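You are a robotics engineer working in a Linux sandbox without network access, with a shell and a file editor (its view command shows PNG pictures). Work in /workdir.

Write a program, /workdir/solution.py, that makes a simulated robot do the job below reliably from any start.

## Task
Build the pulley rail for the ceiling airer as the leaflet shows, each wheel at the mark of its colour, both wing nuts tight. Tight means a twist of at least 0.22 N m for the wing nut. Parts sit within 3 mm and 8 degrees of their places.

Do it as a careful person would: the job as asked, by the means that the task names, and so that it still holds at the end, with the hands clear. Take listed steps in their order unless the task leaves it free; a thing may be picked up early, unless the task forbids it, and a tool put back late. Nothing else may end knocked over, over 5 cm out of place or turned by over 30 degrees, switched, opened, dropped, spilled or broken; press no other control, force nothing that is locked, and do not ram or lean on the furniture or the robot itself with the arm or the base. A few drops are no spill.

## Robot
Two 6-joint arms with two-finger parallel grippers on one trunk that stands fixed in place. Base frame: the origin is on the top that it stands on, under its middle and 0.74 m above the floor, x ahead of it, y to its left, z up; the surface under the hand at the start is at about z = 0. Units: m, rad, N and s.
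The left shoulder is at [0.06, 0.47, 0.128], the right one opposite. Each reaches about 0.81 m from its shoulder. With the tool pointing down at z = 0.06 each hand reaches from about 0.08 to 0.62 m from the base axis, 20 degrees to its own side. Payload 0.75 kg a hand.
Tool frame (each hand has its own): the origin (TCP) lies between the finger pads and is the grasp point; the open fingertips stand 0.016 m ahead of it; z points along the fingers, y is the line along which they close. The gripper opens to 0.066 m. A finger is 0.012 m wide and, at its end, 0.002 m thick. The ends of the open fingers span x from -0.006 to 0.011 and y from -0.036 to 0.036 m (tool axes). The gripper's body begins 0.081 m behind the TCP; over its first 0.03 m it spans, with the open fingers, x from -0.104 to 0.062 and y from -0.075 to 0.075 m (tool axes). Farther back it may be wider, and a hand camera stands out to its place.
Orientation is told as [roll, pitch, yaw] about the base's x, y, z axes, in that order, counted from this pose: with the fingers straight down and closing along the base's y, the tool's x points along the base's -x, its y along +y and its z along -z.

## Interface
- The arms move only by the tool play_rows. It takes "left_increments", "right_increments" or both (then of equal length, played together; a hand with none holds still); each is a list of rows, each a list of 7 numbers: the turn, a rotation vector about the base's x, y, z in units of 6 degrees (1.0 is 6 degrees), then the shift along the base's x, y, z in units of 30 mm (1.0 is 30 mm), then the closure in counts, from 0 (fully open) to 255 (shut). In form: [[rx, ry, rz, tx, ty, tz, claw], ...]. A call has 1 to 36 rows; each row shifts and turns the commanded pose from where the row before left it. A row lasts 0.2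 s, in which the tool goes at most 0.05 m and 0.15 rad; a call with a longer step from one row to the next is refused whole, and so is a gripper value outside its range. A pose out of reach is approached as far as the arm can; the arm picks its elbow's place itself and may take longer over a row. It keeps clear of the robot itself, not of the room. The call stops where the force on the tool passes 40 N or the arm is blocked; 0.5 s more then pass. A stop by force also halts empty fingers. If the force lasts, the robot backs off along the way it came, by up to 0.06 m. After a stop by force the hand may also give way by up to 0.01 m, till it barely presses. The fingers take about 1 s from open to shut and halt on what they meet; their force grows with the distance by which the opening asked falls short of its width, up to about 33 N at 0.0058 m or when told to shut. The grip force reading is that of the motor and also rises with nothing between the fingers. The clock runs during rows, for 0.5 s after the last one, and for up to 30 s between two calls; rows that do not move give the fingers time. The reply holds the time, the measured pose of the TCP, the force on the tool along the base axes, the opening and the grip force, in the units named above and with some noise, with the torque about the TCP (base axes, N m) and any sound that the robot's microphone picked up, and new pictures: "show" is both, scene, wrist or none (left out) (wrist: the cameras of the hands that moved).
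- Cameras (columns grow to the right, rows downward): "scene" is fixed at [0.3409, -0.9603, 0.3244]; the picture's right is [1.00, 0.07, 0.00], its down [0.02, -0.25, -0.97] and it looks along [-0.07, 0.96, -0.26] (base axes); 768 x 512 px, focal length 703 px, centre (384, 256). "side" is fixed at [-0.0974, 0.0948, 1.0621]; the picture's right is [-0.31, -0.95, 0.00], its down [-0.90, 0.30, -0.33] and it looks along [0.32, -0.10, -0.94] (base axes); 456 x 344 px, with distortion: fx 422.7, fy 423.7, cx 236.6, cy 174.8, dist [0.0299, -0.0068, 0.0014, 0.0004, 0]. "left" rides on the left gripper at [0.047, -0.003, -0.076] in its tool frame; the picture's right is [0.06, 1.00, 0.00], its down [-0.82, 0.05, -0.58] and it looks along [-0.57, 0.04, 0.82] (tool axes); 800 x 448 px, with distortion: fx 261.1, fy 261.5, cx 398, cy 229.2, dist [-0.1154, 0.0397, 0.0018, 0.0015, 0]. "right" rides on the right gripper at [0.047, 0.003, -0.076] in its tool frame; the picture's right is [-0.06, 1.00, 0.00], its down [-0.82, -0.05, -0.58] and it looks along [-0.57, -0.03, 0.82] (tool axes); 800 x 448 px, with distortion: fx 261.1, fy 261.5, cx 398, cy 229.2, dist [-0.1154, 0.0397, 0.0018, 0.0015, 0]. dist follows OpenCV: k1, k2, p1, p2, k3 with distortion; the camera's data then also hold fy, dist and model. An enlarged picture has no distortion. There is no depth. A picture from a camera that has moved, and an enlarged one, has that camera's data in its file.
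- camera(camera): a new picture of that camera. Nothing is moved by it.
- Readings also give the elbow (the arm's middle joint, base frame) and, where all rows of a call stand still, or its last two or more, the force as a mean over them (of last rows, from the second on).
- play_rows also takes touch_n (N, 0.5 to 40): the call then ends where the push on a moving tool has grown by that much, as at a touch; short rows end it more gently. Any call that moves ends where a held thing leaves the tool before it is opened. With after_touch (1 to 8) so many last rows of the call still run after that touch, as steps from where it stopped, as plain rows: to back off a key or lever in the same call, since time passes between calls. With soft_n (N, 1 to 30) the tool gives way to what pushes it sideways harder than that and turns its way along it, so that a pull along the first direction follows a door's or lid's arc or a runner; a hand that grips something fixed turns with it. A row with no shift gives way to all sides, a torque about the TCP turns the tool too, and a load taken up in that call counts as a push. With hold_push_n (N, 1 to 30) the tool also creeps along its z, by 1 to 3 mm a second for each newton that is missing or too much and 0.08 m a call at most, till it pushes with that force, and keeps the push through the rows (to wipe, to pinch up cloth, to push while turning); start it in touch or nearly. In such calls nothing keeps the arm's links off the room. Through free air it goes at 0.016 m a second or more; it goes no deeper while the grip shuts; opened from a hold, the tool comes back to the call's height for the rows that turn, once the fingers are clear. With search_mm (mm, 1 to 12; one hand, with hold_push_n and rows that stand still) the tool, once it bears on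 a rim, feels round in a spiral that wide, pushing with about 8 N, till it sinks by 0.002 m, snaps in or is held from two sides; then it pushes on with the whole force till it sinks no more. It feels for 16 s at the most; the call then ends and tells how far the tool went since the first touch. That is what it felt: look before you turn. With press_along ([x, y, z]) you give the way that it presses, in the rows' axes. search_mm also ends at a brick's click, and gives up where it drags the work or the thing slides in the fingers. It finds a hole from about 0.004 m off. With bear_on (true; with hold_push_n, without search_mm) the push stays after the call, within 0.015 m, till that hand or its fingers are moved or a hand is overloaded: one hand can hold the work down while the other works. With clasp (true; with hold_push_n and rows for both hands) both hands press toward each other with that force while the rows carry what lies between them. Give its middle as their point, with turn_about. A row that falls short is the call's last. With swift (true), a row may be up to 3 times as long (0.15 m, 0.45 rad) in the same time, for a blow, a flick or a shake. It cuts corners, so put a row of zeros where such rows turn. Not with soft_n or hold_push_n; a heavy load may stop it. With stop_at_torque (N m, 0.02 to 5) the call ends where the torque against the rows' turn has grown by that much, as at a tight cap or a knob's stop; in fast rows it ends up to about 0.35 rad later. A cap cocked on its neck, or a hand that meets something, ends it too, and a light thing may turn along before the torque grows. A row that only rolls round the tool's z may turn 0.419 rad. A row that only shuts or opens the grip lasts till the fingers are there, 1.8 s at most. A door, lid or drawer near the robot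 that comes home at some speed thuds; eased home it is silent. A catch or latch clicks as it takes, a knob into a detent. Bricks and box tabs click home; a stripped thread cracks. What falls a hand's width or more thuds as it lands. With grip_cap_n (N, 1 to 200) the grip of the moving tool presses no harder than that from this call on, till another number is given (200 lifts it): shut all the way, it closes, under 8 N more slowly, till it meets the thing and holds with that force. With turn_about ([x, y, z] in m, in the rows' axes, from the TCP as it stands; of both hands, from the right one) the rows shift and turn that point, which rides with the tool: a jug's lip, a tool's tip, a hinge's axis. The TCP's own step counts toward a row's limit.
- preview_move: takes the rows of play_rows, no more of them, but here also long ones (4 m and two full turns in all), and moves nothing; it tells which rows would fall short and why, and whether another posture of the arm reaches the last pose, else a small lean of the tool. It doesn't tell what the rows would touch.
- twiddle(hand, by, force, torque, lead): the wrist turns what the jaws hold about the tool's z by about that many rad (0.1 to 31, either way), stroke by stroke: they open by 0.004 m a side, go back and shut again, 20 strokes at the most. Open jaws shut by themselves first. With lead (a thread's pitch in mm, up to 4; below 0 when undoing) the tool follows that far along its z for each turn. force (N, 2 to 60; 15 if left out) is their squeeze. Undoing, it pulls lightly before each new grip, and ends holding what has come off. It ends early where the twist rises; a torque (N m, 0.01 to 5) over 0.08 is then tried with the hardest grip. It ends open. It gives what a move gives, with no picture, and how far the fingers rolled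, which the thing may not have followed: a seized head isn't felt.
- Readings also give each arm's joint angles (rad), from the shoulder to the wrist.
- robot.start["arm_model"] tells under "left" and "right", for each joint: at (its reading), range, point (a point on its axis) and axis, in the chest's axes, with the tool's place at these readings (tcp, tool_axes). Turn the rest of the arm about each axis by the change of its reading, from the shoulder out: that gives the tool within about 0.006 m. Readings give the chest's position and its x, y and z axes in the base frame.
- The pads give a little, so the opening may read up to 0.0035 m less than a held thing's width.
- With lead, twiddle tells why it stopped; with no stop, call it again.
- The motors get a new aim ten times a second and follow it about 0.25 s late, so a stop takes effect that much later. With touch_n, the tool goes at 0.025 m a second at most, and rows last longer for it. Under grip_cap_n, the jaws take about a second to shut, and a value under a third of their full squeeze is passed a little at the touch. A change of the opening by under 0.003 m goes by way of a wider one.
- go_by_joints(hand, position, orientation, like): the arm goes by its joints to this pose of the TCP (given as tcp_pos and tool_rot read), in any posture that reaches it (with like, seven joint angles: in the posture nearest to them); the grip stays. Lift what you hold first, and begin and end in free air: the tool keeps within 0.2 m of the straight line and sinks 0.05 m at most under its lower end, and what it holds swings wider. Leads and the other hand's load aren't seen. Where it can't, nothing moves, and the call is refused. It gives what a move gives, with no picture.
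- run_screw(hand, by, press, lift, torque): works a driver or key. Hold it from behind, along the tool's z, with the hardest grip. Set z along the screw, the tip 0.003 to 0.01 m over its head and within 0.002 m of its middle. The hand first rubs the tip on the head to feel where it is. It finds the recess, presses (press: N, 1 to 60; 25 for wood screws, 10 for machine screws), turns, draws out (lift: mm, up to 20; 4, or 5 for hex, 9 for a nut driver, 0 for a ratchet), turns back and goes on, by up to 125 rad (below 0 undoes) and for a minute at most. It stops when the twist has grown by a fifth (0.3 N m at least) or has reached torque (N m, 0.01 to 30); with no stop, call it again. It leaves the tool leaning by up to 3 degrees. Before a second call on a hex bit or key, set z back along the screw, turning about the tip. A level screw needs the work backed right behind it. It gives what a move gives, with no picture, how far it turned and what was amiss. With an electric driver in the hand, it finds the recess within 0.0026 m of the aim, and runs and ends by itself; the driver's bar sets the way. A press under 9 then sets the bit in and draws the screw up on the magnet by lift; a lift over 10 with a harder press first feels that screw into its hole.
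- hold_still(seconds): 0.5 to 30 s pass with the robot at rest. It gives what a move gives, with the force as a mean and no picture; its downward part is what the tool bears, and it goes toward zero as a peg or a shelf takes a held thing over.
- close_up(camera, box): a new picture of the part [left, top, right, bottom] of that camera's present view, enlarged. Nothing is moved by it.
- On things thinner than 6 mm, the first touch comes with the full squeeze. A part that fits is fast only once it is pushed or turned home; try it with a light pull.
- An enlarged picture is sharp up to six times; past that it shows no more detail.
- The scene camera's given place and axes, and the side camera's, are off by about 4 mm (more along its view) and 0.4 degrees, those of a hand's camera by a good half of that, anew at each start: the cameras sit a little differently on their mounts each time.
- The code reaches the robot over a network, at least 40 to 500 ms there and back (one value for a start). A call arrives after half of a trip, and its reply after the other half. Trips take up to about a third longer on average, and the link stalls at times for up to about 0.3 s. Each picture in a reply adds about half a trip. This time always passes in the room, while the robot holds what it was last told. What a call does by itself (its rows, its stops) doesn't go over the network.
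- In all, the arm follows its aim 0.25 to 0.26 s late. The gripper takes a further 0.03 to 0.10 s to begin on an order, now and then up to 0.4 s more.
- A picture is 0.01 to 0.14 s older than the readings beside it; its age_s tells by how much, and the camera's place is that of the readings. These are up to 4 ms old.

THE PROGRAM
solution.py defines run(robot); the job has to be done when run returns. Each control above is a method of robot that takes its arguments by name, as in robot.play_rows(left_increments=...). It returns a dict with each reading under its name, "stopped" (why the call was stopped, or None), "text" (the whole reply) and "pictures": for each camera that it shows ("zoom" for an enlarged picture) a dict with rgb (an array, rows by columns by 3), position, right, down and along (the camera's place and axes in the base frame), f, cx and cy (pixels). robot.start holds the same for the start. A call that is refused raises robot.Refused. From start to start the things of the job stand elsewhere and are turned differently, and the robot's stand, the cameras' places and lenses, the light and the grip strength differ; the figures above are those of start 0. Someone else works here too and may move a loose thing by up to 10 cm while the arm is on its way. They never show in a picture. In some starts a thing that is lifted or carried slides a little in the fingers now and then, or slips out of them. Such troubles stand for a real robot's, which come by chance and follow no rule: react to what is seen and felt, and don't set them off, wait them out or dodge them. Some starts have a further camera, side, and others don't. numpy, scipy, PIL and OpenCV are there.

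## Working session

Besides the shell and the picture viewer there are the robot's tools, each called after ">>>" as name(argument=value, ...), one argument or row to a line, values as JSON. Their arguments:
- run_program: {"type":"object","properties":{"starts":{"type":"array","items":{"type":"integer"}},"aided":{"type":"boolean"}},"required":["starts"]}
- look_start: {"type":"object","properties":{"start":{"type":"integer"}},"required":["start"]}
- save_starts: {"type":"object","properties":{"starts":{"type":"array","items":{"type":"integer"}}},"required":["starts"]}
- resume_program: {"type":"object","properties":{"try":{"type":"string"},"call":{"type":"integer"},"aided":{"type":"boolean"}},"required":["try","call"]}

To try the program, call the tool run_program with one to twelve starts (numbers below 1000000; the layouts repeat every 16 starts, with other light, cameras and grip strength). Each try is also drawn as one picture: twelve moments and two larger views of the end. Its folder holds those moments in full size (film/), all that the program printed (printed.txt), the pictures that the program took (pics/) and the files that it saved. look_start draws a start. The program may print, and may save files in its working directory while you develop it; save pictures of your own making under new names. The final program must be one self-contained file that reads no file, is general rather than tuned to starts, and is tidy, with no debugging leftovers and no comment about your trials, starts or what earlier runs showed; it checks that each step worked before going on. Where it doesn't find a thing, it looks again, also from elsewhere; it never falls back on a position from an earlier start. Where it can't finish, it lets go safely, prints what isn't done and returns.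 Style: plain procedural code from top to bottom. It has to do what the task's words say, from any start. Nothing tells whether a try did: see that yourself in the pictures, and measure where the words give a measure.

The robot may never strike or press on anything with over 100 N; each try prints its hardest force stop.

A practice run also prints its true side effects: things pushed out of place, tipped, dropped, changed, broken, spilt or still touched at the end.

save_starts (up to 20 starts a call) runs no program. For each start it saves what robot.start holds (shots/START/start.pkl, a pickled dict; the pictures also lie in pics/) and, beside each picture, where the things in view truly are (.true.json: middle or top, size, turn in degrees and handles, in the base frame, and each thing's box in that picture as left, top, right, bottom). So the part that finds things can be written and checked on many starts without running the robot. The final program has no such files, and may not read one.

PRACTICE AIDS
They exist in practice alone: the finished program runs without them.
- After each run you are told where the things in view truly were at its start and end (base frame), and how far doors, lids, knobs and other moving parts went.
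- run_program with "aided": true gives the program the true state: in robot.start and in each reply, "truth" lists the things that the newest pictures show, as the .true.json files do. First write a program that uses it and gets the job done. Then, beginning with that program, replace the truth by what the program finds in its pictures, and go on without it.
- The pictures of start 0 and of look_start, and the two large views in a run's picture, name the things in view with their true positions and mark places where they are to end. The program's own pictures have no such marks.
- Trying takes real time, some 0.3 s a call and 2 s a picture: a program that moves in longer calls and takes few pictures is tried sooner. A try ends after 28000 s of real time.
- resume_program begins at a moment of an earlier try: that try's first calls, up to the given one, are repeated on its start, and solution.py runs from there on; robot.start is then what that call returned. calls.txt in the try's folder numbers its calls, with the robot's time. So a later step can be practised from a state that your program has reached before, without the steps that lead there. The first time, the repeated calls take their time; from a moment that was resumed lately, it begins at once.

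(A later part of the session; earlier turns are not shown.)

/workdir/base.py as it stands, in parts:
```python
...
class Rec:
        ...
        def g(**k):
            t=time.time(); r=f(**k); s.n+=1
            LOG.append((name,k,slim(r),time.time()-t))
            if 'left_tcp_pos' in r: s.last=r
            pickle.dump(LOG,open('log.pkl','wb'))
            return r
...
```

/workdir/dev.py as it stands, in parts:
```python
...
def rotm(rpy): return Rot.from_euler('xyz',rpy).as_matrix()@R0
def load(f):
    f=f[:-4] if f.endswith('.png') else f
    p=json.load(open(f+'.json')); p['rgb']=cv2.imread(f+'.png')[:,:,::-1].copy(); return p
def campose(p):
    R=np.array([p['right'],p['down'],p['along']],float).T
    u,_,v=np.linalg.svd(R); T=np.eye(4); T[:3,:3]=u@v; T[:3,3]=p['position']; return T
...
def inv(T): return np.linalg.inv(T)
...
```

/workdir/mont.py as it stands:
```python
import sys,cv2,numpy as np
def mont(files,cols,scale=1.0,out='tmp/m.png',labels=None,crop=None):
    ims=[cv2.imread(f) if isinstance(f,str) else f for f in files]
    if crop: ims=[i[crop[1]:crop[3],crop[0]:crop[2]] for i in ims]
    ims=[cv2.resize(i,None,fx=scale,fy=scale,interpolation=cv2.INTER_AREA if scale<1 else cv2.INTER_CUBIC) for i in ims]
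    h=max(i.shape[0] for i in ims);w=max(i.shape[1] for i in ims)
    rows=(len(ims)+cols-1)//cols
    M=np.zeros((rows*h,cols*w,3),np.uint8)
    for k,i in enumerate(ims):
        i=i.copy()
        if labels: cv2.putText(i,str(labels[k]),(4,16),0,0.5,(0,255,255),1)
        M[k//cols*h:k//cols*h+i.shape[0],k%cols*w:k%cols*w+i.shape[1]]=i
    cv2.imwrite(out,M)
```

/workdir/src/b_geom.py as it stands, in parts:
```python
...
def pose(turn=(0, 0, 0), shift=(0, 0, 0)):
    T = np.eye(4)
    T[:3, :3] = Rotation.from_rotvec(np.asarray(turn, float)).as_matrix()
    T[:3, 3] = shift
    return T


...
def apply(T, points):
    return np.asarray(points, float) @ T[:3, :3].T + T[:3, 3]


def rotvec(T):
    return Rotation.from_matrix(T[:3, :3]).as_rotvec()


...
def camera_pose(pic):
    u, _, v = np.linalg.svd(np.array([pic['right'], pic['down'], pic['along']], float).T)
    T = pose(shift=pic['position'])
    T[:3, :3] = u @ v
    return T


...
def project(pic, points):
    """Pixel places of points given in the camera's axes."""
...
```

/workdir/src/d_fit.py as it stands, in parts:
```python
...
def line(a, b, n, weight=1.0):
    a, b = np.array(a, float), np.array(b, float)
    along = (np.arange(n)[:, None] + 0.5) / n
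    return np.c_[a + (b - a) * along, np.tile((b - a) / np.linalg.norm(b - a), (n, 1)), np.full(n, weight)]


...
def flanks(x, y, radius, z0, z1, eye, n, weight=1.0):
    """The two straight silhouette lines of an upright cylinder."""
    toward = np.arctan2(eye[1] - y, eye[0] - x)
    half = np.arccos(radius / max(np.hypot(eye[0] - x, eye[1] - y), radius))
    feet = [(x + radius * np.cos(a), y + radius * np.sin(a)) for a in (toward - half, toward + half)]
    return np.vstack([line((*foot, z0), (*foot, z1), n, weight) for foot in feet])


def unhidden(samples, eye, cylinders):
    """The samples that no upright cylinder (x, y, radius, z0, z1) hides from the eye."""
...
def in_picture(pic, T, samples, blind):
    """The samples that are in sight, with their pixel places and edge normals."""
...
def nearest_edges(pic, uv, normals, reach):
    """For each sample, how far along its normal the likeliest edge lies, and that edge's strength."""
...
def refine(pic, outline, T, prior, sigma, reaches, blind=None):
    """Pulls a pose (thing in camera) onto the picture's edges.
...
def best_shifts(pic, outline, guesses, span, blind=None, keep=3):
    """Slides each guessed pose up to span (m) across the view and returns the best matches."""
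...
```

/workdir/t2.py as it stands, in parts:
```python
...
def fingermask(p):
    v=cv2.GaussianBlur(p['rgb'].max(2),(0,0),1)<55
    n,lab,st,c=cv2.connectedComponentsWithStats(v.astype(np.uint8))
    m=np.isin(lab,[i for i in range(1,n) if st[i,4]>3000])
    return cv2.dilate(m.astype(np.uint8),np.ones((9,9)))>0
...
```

View /workdir/tmp/m1.png

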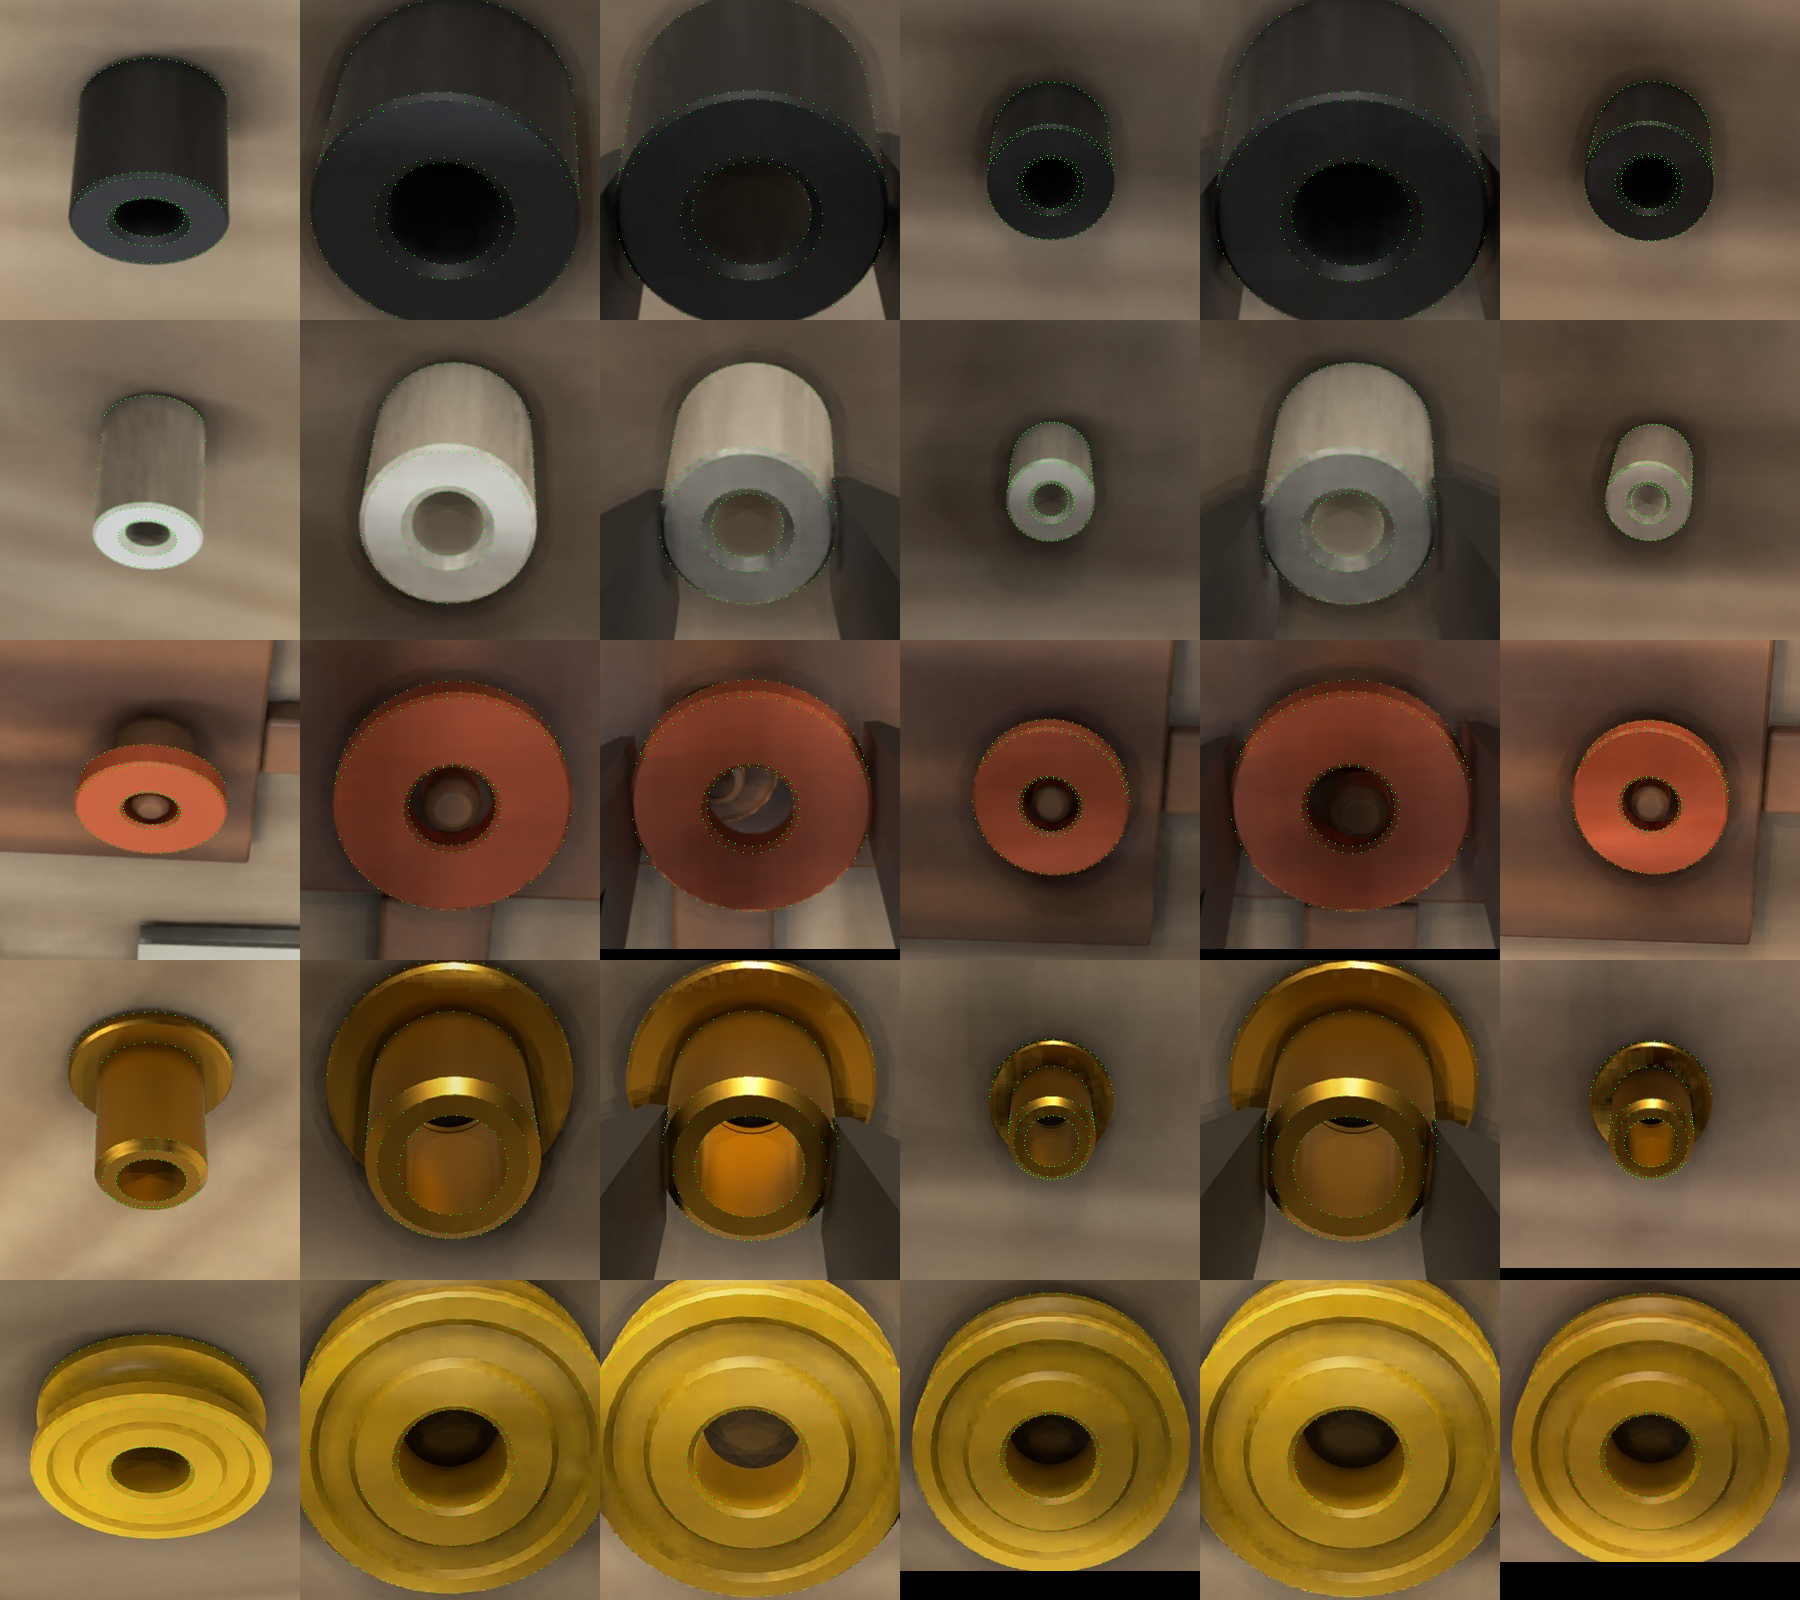

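```bash
cd /workdir; cat > src/e_shapes.py <<'E'

# ---------------------------------------------------------------- what the parts look like
# Each outline is given in the part's own frame: origin under its middle, z up.

def round_outline(kind, eye):
    """Edges of a spacer, roller, washer, bush or wheel as seen from the eye."""
    part = PARTS[kind]
    R, H, bore = part['radius'], part['height'], part['bore']
    near = np.arctan2(eye[1], eye[0])
    far = near + np.pi
    if kind == 'bush':
        return np.vstack([
            arc((0, 0, H - 0.001), R, 20, far, 1.0), arc((0, 0, 0.0004), 0.011, 28, near, 1.5),
            flanks(0, 0, R, 0.008, H - 0.001, eye, 5, 0.6), arc((0, 0, H - 0.001), R, 12, near, 1.2, 0.6),
            arc((0, 0, H), R - 0.001, 24, weight=0.3), arc((0, 0, H), bore, 32, weight=0.6),
            arc((0, 0, 0.002), R, 12, near, 1.2, 0.6)])
    edges = [arc((0, 0, H - 0.0004), R, 26, far, 1.45), arc((0, 0, 0.0004), R, 24, near, 1.25),
             arc((0, 0, H), R - 0.0004, 16, near, 1.2, 0.4),
             arc((0, 0, H - part['chamfer']), bore, 24, weight=0.5),
             arc((0, 0, H), bore + part['chamfer'], 24, weight=0.4)]
    if kind == 'wheel':
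        edges += [arc((0, 0, H), 0.019, 16, near, 1.45, 0.5), arc((0, 0, H), 0.013, 16, far, 1.45, 0.5)]
    elif kind != 'washer':
        edges += [flanks(0, 0, R, 0.001, H - 0.001, eye, 8)]
    return np.vstack(edges)


def slab_outline(length, width, z, eye, counts):
    """The four upper edges of a flat bar; an edge whose side face shows is a less sure one."""
    edges = []
    for s in (1, -1):
        edges.append(line((0.002 - length / 2, s * width / 2, z), (length / 2 - 0.002, s * width / 2, z), counts[0],
                          0.5 if s * eye[1] > width / 2 else 1.0))
        edges.append(line((s * length / 2, 0.002 - width / 2, z), (s * length / 2, width / 2 - 0.002, z), counts[1],
                          0.5 if s * eye[0] > length / 2 else 1.0))
    return edges


def rail_outline(eye, fitted=()):
    """Edges of the rail with the parts (kind, x, y, z) that sit on it."""
    edges = slab_outline(0.36, 0.06, RAIL_TOP, eye, (90, 16))
    edges += [arc((s * 0.169, 0, RAIL_TOP), 0.003, 10) for s in (1, -1)]
    for x, _ in AXLES:
        edges += [line((x - 0.009, y, RAIL_TOP), (x + 0.009, y, RAIL_TOP), 8) for y in (-0.027, -0.017)]
        edges += [line((x + s, -0.025, RAIL_TOP), (x + s, -0.019, RAIL_TOP), 5) for s in (-0.011, 0.011)]
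    solids = []
    for places, radius, top in ((STUDS, 0.0039, STUD_TOP), (AXLES, 0.004, AXLE_TOP), (PINS, 0.0025, PIN_TOP)):
        for x, y in places:
            edges += [flanks(x, y, radius, RAIL_TOP + 0.002, top - 0.003, eye, 6, 0.7),
                      arc((x, y, top - 0.0008), radius, 8, np.arctan2(y - eye[1], x - eye[0]), 1.2, 0.7)]
            solids.append((x, y, radius - 0.0002, RAIL_TOP, top - 0.001))
    for kind, x, y, z in fitted:
        if kind == 'plate':
            continue
        part = PARTS[kind]
        if kind != 'nut':
            edges.append(round_outline(kind, eye - (x, y, z))[::2] + (x, y, z, 0, 0, 0, 0))
        solids.append((x, y, part['radius'] - 0.0012, z + 0.001, z + part['height'] - 0.0012))
        if kind == 'bush':
            solids.append((x, y, 0.0105, z, z + 0.002))
    return unhidden(np.vstack(edges), eye, solids)


def plate_outline(eye):
    edges = slab_outline(0.32, 0.052, PLATE_THICK, eye, (80, 16))
    edges += [arc((x, 0, PLATE_THICK), PLATE_HOLE, 16) for x, _ in STUDS + AXLES]
    return np.vstack(edges)
E
cat > src/a_head.py <<'E'
"""Builds the pulley rail of the ceiling airer."""
import cv2
import numpy as np
from scipy.spatial.transform import Rotation

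cv2.setNumThreads(1)

# The rail's own frame: x along it, the marks on the -y side, origin on the table under its middle.
RAIL_TOP, STUD_TOP, AXLE_TOP, PIN_TOP = 0.005, 0.0408, 0.0286, 0.0207
STUDS = [(-0.144, 0.0), (0.144, 0.0)]
AXLES = [(-0.096, 0.0), (-0.032, 0.0), (0.032, 0.0), (0.096, 0.0)]
PINS = [(-0.064, 0.021), (0.0, 0.021), (0.064, 0.021)]
PLATE_THICK, PLATE_HOLE = 0.004, 0.0047
PARTS = {
    'spacer': dict(radius=0.010, height=0.018, bore=0.00435, chamfer=0.0008),
    'roller': dict(radius=0.007, height=0.017, bore=0.00285, chamfer=0.0008),
    'bush': dict(radius=0.007, height=0.018, bore=0.0043),
    'wheel': dict(radius=0.022, height=0.014, bore=0.0073, chamfer=0.0008),
    'washer': dict(radius=0.012, height=0.004, bore=0.00435, chamfer=0.00055),
}
FAINT_EDGE = 0.12
E
cat > t6.py <<'E'
from dev import *
for f in 'a_head b_geom d_fit e_shapes'.split(): exec(open(f'src/{f}.py').read())
from t2 import fingermask
def truth(i):
    th={}
    for f in glob.glob(f'shots/{i%16}/pics/*.true.json'):
        for t in json.load(open(f))['things']: th[(t['name'],tuple(t['centre']))]=t
    return list(th.values())
def scene_outline(th,piv):
    def fn(eye):
        eye=eye+piv; o=[]
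        for t in th:
            k=t['name'].split()[-1]; c=np.array([*t['centre'][:2],t['foot_top_z'][0]])
            W=pose((0,0,np.radians(t['yaw'])),c); e=apply(inv(W),eye)
            if np.hypot(*e[:2])>.3 and k not in('rail','plate'): continue
            S=rail_outline(e) if k=='rail' else plate_outline(e) if k=='plate' else round_outline(k,e)[:50:2]*[1,1,1,1,1,1,2]
            o.append(np.c_[apply(W,S[:,:3])-piv,S[:,3:6]@W[:3,:3].T,S[:,6]])
        return np.vstack(o)
    return fn
def draw(p,T,S):
    im=p['rgb'][:,:,::-1].copy()
    for q in project(p,apply(T,S[:,:3])):
        if 0<=q[0]<799 and 0<=q[1]<447: im[int(round(q[1])),int(round(q[0]))]=(0,255,0)
    return im
if __name__=='__main__':
  jobs=[]
  for i in range(16):
    s=pickle.load(open(f'shots/{i}/start.pkl','rb'))
    for h in('left','right'): jobs.append((i,h,f'shots/{i}/pics/000_{h}',s,s['arm_model'][h]))
  for st in(1,17):
    L=pickle.load(open(f'runs/004_start{st}/log.pkl','rb'))
    for f in sorted(glob.glob(f'runs/004_start{st}/pics/0*t.png')):
        h='left' if 'left' in f else 'right'; p=load(f)
        rs=[l[2] for l in L[1:] if (h in l[2].get('pictures',{}) and np.allclose(l[2]['pictures'][h]['position'],p['position']))]
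        if rs: jobs.append((st,h,f,rs[0],L[0][2]['arm_model'][h]))
  D=[];ims=[]
  for st,h,f,r,am in jobs:
    p=load(f); C=campose(p); H=pose(shift=r[h+'_tcp_pos']);H[:3,:3]=rotm(r[h+'_tool_rot']); X=inv(H)@C
    ray=C[:3,:3]@np.array([0,-.3,1]); piv=C[:3,3]-ray*C[2,3]/ray[2]
    e=np.radians([-.8,0,-3.2] if h=='left' else [-2.5,-2,3.3])
    H0=H.copy();H0[:3,:3]=Rot.from_rotvec(e).as_matrix()@H[:3,:3]
    fn=scene_outline(truth(st),piv); T=inv(H0@X)@pose(shift=piv); fm=fingermask(p); best=(0,0)
    for T1 in best_shifts(p,fn,[T@pose((a,b,c),(0,0,z)) for a in(-.025,0,.025) for b in(-.025,0,.025) for c in(-.02,0,.02) for z in(0,)],.025,fm,keep=3):
        T1,sh,_=refine(p,fn,T1,T,[.05]*3+[.02]*3,(8,6,4,3,2,2),fm)
        if sh>best[1]: best=(T1,sh)
    T,sh=best; Ht=pose(shift=piv)@inv(T)@inv(X)
    D.append(dict(st=st,h=h,H=H,Ht=Ht,q=np.array(r[h+'_joint angles']),am=am,f=f,sh=sh))
    e=Rot.from_matrix(Ht[:3,:3]@H[:3,:3].T).as_rotvec()
  pickle.dump(D,open('tmp/D.pkl','wb'))
  for d in sorted(D,key=lambda d:(d['h'],'runs' in d['f'],d['f'][-13:] if 'runs' in d['f'] else '')):
    if d['st']==17: continue
    H,Ht=d['H'],d['Ht']; e=Rot.from_matrix(Ht[:3,:3]@H[:3,:3].T).as_rotvec()
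    print(d['st'],d['h'][0],H[:3,3].round(2),'yaw %.1f'%np.arctan2(-H[1,0],-H[0,0]),'dp',((Ht-H)[:3,3]*1e3).round(0),'dr',np.degrees(e).round(1),round(d['sh'],2))
E
time python3 t6.py | sed 's/  */ /g'
```

```text
0 l [0.35 0.07 0.21] yaw -0.0 dp [13. 6. -2.] dr [ 1.9 1.8 -1.7] 0.64
1 l [0.34 0.08 0.2 ] yaw -0.0 dp [-2. -2. -0.] dr [-1.3 0.7 -3.5] 0.76
2 l [0.32 0.14 0.26] yaw -0.0 dp [ 2. 1. -2.] dr [ 1.4 -1.5 -0.7] 0.74
3 l [0.34 0.08 0.21] yaw -0.0 dp [ 2. 1. -1.] dr [ 1.1 0.7 -2.9] 0.73
4 l [0.34 0.09 0.2 ] yaw -0.0 dp [ 8. -2. -4.] dr [ 0.3 0.9 -3.5] 0.71
5 l [0.32 0.14 0.28] yaw -0.0 dp [ 4. 31. 6.] dr [-3.6 -1.2 -0.1] 0.37
6 l [0.37 0.2 0.21] yaw -0.0 dp [-6. -2. -2.] dr [ 1.6 -0.3 -1.7] 0.3
7 l [0.33 0.12 0.25] yaw -0.0 dp [ -6. 35. -11.] dr [-3.6 0.4 -2. ] 0.26
8 l [ 0.29 -0. 0.2 ] yaw -0.0 dp [4. 3. 1.] dr [0.5 0. 0.3] 0.71
9 l [0.33 0.11 0.21] yaw -0.0 dp [10. 15. 6.] dr [ 1.1 -0.9 -1. ] 0.39
10 l [0.37 0.2 0.21] yaw -0.0 dp [6. 2. 1.] dr [ 1.9 -2.3 -2.4] 0.55
11 l [0.33 0.13 0.21] yaw -0.0 dp [ 5. 14. -0.] dr [-0.9 0.6 -1.6] 0.27
12 l [0.34 0.11 0.23] yaw -0.0 dp [-0. 9. 4.] dr [ 0.9 -3.9 -1.3] 0.39
13 l [0.35 0.04 0.2 ] yaw -0.0 dp [ 5. 1. -1.] dr [ 2.2 -1.1 -3.3] 0.69
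14 l [0.33 0.13 0.26] yaw -0.0 dp [ 3. -9. -2.] dr [-3.5 3.5 -1.7] 0.27
15 l [0.34 0.08 0.21] yaw -0.0 dp [-12. -23. -11.] dr [ 0.5 2.9 -2.5] 0.24
1 l [0.27 0.16 0.2 ] yaw 0.0 dp [-4. -3. -0.] dr [-1.1 0.1 -3.3] 0.77
1 l [0.29 0.12 0.12] yaw 0.0 dp [-4. -2. -1.] dr [-1.1 -0.2 -3.2] 0.73
1 l [0.3 0.1 0.07] yaw 0.0 dp [-4. -1. -0.] dr [-1.1 -0. -3.1] 0.69
1 l [0.3 0.15 0.14] yaw -1.2 dp [-2. -1. -0.] dr [-1.2 0.1 -3.2] 0.81
1 l [0.3 0.12 0.08] yaw -1.6 dp [-1. -1. -0.] dr [-1. -0.1 -3.1] 0.78
1 l [0.2 0.12 0.09] yaw -0.6 dp [-4. -2. -1.] dr [-1. 0.2 -3. ] 0.77
1 l [0.12 0.16 0.1 ] yaw -0.6 dp [-5. -1. 0.] dr [-0.8 0.4 -2.9] 0.81
1 l [0.35 0.3 0.1 ] yaw -1.7 dp [-0. -1. 0.] dr [-1. -0.3 -3. ] 0.81
1 l [0.31 0.25 0.25] yaw -1.2 dp [-1. -1. -1.] dr [-1.5 1.2 -3.3] 0.81
1 l [0.28 0.25 0.2 ] yaw -0.0 dp [-3. -2. -0.] dr [-2.3 -0.1 -3. ] 0.64
1 l [0.28 0.25 0.24] yaw 0.0 dp [-4. -2. 0.] dr [-2.2 -0.3 -3. ] 0.68
1 l [0.28 0.25 0.25] yaw 0.0 dp [-4. -2. 0.] dr [-2.2 -0.3 -3. ] 0.7
1 l [0.21 0.19 0.04] yaw -0.0 dp [-4. -2. -1.] dr [-0.9 -0.1 -2.8] 0.76
1 l [0.21 0.05 0.05] yaw 0.0 dp [-4. -1. -1.] dr [-1.1 0.1 -3. ] 0.79
0 r [ 0.29 -0.21 0.3 ] yaw 0.0 dp [ 5. -3. -4.] dr [-2.4 -2. 0. ] 0.76
1 r [ 0.31 -0.16 0.24] yaw 0.0 dp [0. 2. 0.] dr [-2.4 -3.9 1.6] 0.74
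2 r [ 0.31 -0.17 0.25] yaw 0.0 dp [ 7. 17. 1.] dr [-2. 2. 2.1] 0.28
3 r [ 0.29 -0.21 0.32] yaw 0.0 dp [ 6. -3. 3.] dr [-0.9 0.8 2.6] 0.33
4 r [ 0.39 -0.27 0.21] yaw 0.0 dp [ 0. 0. -2.] dr [ 0.4 -0.2 4. ] 0.76
5 r [ 0.31 -0.16 0.24] yaw 0.0 dp [-20. -14. -15.] dr [-0.1 -2.3 0.7] 0.35
6 r [ 0.33 -0.13 0.25] yaw 0.0 dp [-3. 12. -5.] dr [-3.5 1.6 3.5] 0.28
7 r [ 0.31 -0.16 0.24] yaw 0.0 dp [-15. 15. -12.] dr [-1.6 -1.8 1.4] 0.23
8 r [ 0.31 -0.37 0.28] yaw 0.0 dp [-3. 6. 8.] dr [-0.8 -4.1 1.4] 0.27
9 r [ 0.33 -0.12 0.21] yaw 0.0 dp [-26. 16. -21.] dr [-0.8 -4.5 2.4] 0.3
10 r [ 0.33 -0.12 0.21] yaw 0.0 dp [12. 0. -4.] dr [-1.6 1.2 5.5] 0.69
11 r [ 0.32 -0.15 0.25] yaw 0.0 dp [-0. 2. -3.] dr [ 0. -1.3 1. ] 0.79
12 r [ 0.36 -0.21 0.21] yaw 0.0 dp [ 2. -4. 2.] dr [-1.9 -2.1 1. ] 0.33
13 r [ 0.32 -0.32 0.32] yaw 0.0 dp [ 7. 4. -5.] dr [-1.7 -3.1 1.4] 0.78
14 r [ 0.31 -0.17 0.24] yaw 0.0 dp [ 0. -15. -4.] dr [ 0.1 -0.6 2.4] 0.32
15 r [ 0.31 -0.29 0.31] yaw 0.0 dp [-15. 13. -13.] dr [-2.6 -0.5 1.1] 0.26
1 r [ 0.27 -0.18 0.2 ] yaw 0.0 dp [1. 2. 0.] dr [-2.2 -4.1 2.3] 0.74
1 r [ 0.29 -0.16 0.13] yaw 0.0 dp [-0. 2. 0.] dr [-2.1 -3.9 3.3] 0.71
1 r [ 0.3 -0.19 0.07] yaw -0.0 dp [-0. 2. 0.] dr [-2.2 -3.5 4. ] 0.69
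1 r [ 0.3 -0.26 0.14] yaw 1.2 dp [ 5. -3. 1.] dr [-2.7 -2.9 3.2] 0.75
1 r [ 0.3 -0.22 0.08] yaw 1.6 dp [ 4. -1. 0.] dr [-2.3 -2.9 4. ] 0.73
1 r [ 0.2 -0.2 0.09] yaw 0.6 dp [2. 1. 1.] dr [-1.2 -3.6 3.8] 0.77
1 r [ 0.12 -0.24 0.1 ] yaw 0.6 dp [4. 0. 3.] dr [-0.6 -3.9 4. ] 0.74
1 r [ 0.36 -0.38 0.1 ] yaw 1.7 dp [ 4. -5. 2.] dr [-3.5 -1.3 3.8] 0.76
1 r [ 0.3 -0.3 0.25] yaw 1.2 dp [ 5. -2. 5.] dr [-2.8 -2.8 1.7] 0.79
1 r [ 0.29 -0.06 0.12] yaw 0.0 dp [-2. 4. -1.] dr [-1.8 -4.2 2.8] 0.71
1 r [ 0.29 -0.02 0.07] yaw -0.0 dp [-5. 3. -3.] dr [-1.8 -4.1 3.2] 0.67
1 r [ 0.31 -0.1 0.2 ] yaw 0.0 dp [-2. 3. -4.] dr [-2.5 -3.9 1.5] 0.76
1 r [ 0.24 -0.28 0.05] yaw 0.0 dp [1. 1. 2.] dr [-2. -2.8 4.6] 0.8
1 r [ 0.3 -0.4 0.05] yaw 0.0 dp [-5. -1. 7.] dr [-4.9 -5.2 3.3] 0.84
1 r [ 0.44 -0.26 0.05] yaw -0.0 dp [-1. 1. 0.] dr [-3. -1.2 3.9] 0.8
real	0m42.128s
user	0m41.105s
sys	0m1.018s
```

```bash
cd /workdir; cat > t7.py <<'E'
from dev import *
for f in 'a_head b_geom d_fit e_shapes'.split(): exec(open(f'src/{f}.py').read())
D=pickle.load(open('tmp/D.pkl','rb'))
JI=[0,1,3,4,5,6]
def fk(am,q):
    T=np.eye(4);ax=[];pt=[]
    for j in JI:
        a=np.array(am['axis'][j]);a/=np.linalg.norm(a);p=np.array(am['point'][j])+[0,0,.128]
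        ax.append(T[:3,:3]@a);pt.append(apply(T,p))
        T=T@pose(shift=p)@pose(a*(q[j]-am['at'][j]))@pose(shift=-p)
    H=pose(shift=np.array(am['tcp'])+[0,0,.128]);u,_,v=np.linalg.svd(np.array(am['tool_axes']).T);H[:3,:3]=u@v
    return T@H,np.array(ax),np.array(pt)
if __name__=='__main__':
 for st in(1,17):
  for h in('left','right'):
    d=[x for x in D if x['st']==st and x['h']==h and x['sh']>.6 and not(h=='right' and x['H'][1,3]<-.39)]
    print(st,h,'fk-vs-reading',np.abs([(fk(x['am'],x['q'])[0]-x['H'])[:3,3]*1e3 for x in d]).max(0).round(1))
    for mode in('offs','offs+base','offs+base+sag'):
        A=[];b=[]
        for x in d:
            _,ax,pt=fk(x['am'],x['q']);H=x['H'];p=H[:3,3]
            J=np.r_[ax.T,np.cross(ax,p-pt).T]
            cols=[J,np.r_[np.zeros((3,3)),H[:3,:3]],np.r_[H[:3,:3],np.zeros((3,3))]]
            if 'base' in mode: cols.append(np.r_[np.zeros((3,3)),np.eye(3)])
            if 'sag' in mode:
                lever=np.cross(pt[4]-pt,[0,0,-1]); cols.append(J[:,[1,2]]*(ax*lever).sum(1)[[1,2]])
            A.append(np.hstack(cols)); b.append(np.r_[rotvec(x['Ht']@inv(H)),(x['Ht']-H)[:3,3]])
        A=np.array(A);b=np.array(b);w=np.array([1/.003]*3+[1/.0007]*3)
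        sig=np.array([.05]*6+[.01]*3+[.005]*3+[.01]*3+[.1]*2)[:A.shape[2]]
        M=np.vstack([(A*w[:,None]).reshape(-1,A.shape[2]),np.diag(1/sig)]);y=np.r_[(b*w).ravel(),np.zeros(len(sig))]
        th=np.linalg.lstsq(M,y,rcond=None)[0];r=b-A@th
        print('  ',mode,'rms deg',np.degrees(r[:,:3].std(0)).round(2),'mm',(r[:,3:].std(0)*1e3).round(1),'dq',np.degrees(th[:6]).round(1),'tt',(th[6:9]*1e3).round(1),'tr',np.degrees(th[9:12]).round(1),(th[12:]*1e3).round(1))
E
python3 t7.py | sed 's/  */ /g'
```

```text
1 left fk-vs-reading [0.5 0.6 0.5]
 offs rms deg [0.11 0.19 0.05] mm [0.7 0.6 0.4] dq [ 0.1 -0.3 0.3 0.7 -0.8 -3.2] tt [2. 0.6 0.8] tr [ 0.1 -0.1 0. ] []
 offs+base rms deg [0.08 0.18 0.06] mm [0.5 0.2 0.3] dq [-0.4 0.2 0.1 0.7 -1.1 -3.7] tt [1.5 1.3 1. ] tr [ 0. -0.1 0. ] [-4.6 -0.5 2.6]
 offs+base+sag rms deg [0.08 0.18 0.06] mm [0.5 0.2 0.3] dq [-0.4 0.4 0.1 0.7 -1.1 -3.7] tt [1.5 1.3 1.3] tr [ 0. -0.1 0. ] [-4.7 -0.3 3.1 -4.6 -0.1]
1 right fk-vs-reading [0.5 0.7 0.4]
 offs rms deg [0.06 0.33 0.07] mm [0.6 0.5 0.6] dq [ 1.9 0.7 -0.5 -4.3 -0.4 0. ] tt [ 3.2 -0.1 -2.4] tr [-0.1 -0.3 0. ] []
 offs+base rms deg [0.05 0.32 0.08] mm [0.4 0.5 0.5] dq [ 1.6 0.7 -0.5 -4.4 -0.4 -0.3] tt [ 3.3 -0.9 -1.2] tr [-0.1 -0.2 0. ] [-2. 1.9 1.7]
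 offs+base+sag rms deg [0.06 0.31 0.08] mm [0.4 0.4 0.5] dq [ 1.6 0.2 -0.2 -4.4 -0.3 -0.3] tt [ 3.4 -0.9 -1.4] tr [-0.1 -0.2 0. ] [ -1.5 2.5 0.7 14.5 -17.8]
17 left fk-vs-reading [0.6 0.6 0.5]
 offs rms deg [0.13 0.12 0.07] mm [0.4 0.7 0.5] dq [ 0.2 -0.4 0.5 0.6 -0.8 -3.2] tt [3.2 1.2 0.3] tr [ 0.1 -0.3 0. ] []
 offs+base rms deg [0.11 0.1 0.08] mm [0.3 0.3 0.3] dq [-0.3 0.2 0.1 0.6 -1. -3.7] tt [2.5 1.7 0.6] tr [ 0.1 -0.3 0. ] [-4.8 0.5 2.3]
 offs+base+sag rms deg [0.1 0.1 0.08] mm [0.3 0.3 0.3] dq [-0.3 0.3 0.1 0.6 -1.1 -3.7] tt [2.5 1.8 0.7] tr [ 0.1 -0.3 0. ] [-4.8 0.6 2.6 -2.7 -0.5]
17 right fk-vs-reading [0.4 0.4 0.5]
 offs rms deg [0.26 0.45 0.1 ] mm [0.6 0.4 0.6] dq [ 1.9 0.6 -0.4 -4.3 -0.5 -0. ] tt [ 1.3 3. -2.5] tr [ 0.1 0.1 -0. ] []
 offs+base rms deg [0.26 0.44 0.1 ] mm [0.4 0.3 0.6] dq [ 1.7 0.5 -0.4 -4.3 -0.5 -0.3] tt [ 1.6 2.3 -2.4] tr [ 0.1 0.1 -0. ] [-1.4 2. -0. ]
 offs+base+sag rms deg [0.25 0.44 0.1 ] mm [0.4 0.4 0.6] dq [ 1.7 -0.1 0.3 -4.3 -0.2 -0.3] tt [ 1.7 2.3 -2.7] tr [ 0.1 0.1 -0. ] [ -0.9 2.6 -1.7 19. -42.3]
```

```bash
cd /workdir; cat > t8.py <<'E'
from dev import *
for f in 'a_head b_geom d_fit e_shapes'.split(): exec(open(f'src/{f}.py').read())
from t6 import draw
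L=pickle.load(open('runs/005_start1/log.pkl','rb'))
def XH(h,r=L[0][2]):
    H=pose(shift=r[h+'_tcp_pos']);H[:3,:3]=rotm(r[h+'_tool_rot']); return inv(H)@camera_pose(r['pictures'][h])
print(XH('left').round(4));print(XH('right').round(4))
d='runs/005_start1/pics/'
V=[(d+'095_right',.066),(d+'103_right',.0525),(d+'104_right',.0396),(d+'105_right',.0278),(d+'106_right',.0147),(d+'081_zoom',.066),(d+'083_zoom',.023),('runs/004_start1/pics/040_zoom',.066),('runs/004_start1/pics/005_zoom',.066)]
g0=np.array([6,0,16, 2, -5,0,16, 13,21,-20, -13,0,-20, 0,0,0])*1e-3
def fing(g,gap):
    o=[]
    for s in(1,-1):
        f=lambda p:np.array([p[0],s*(gap/2+p[1]),p[2]])+g[13:16]*[s,1,s]
        A=f(g[:3]);A2=f(g[:3]+[0,g[3],0]);B=f(g[4:7])
        o+=[line(A,B,8),line(A2,f(g[7:10]),24),line(B,f(g[10:13]),24),line(A,A2,2)]
    return np.vstack(o)
T=inv(XH('right'));g=g0.copy();P=[(load(f),gap) for f,gap in V]
for rad in(14,10,7,5,3,2,2):
    Cs=[]
    for p,gap in P:
        if rad>7 and 'dist' not in p: Cs.append(None);continue
        S=fing(g,gap); S2,uv,n=in_picture(p,T,S,None); o,st=nearest_edges(p,uv,n,rad*(1 if 'dist' in p else 2))
        Cs.append(([int(np.argmin(abs(S-s).sum(1))) for s in S2],uv+o[:,None]*n,n))
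    r=least_squares(lambda x:np.concatenate([(x-g0)/.01]+[((project(p,apply(T,fing(x,gap)[c[0],:3]))-c[1])*c[2]).sum(1) for (p,gap),c in zip(P,Cs) if c]),g,loss='cauchy',f_scale=rad/3,x_scale=1e-3); g=r.x
print((g*1e3).round(2),(abs(r.fun)<1).mean())
ims=[draw(p,T,fing(g,gap)) for p,gap in P]
mont([ims[i] for i in(0,4,5,6)]+[cv2.imread(d+'092_right.png'),cv2.imread(d+'108_right.png')],2,1,'tmp/m1.png')
E
python3 t8.py
```

```text
[[ 0.061 -0.817 -0.573  0.046]
 [ 0.998  0.05   0.035 -0.002]
 [ 0.    -0.574  0.819 -0.076]
 [ 0.     0.     0.     1.   ]]
[[-0.059 -0.817 -0.573  0.047]
 [ 0.998 -0.049 -0.033  0.003]
 [-0.001 -0.574  0.819 -0.076]
 [ 0.     0.     0.     1.   ]]
[  5.33   0.07  17.69   1.51  -4.74   0.03  17.74   9.74  12.25  -5.87 -17.89   3.77 -18.42   0.22   1.1   -0.18] 0.9675480769230769
```

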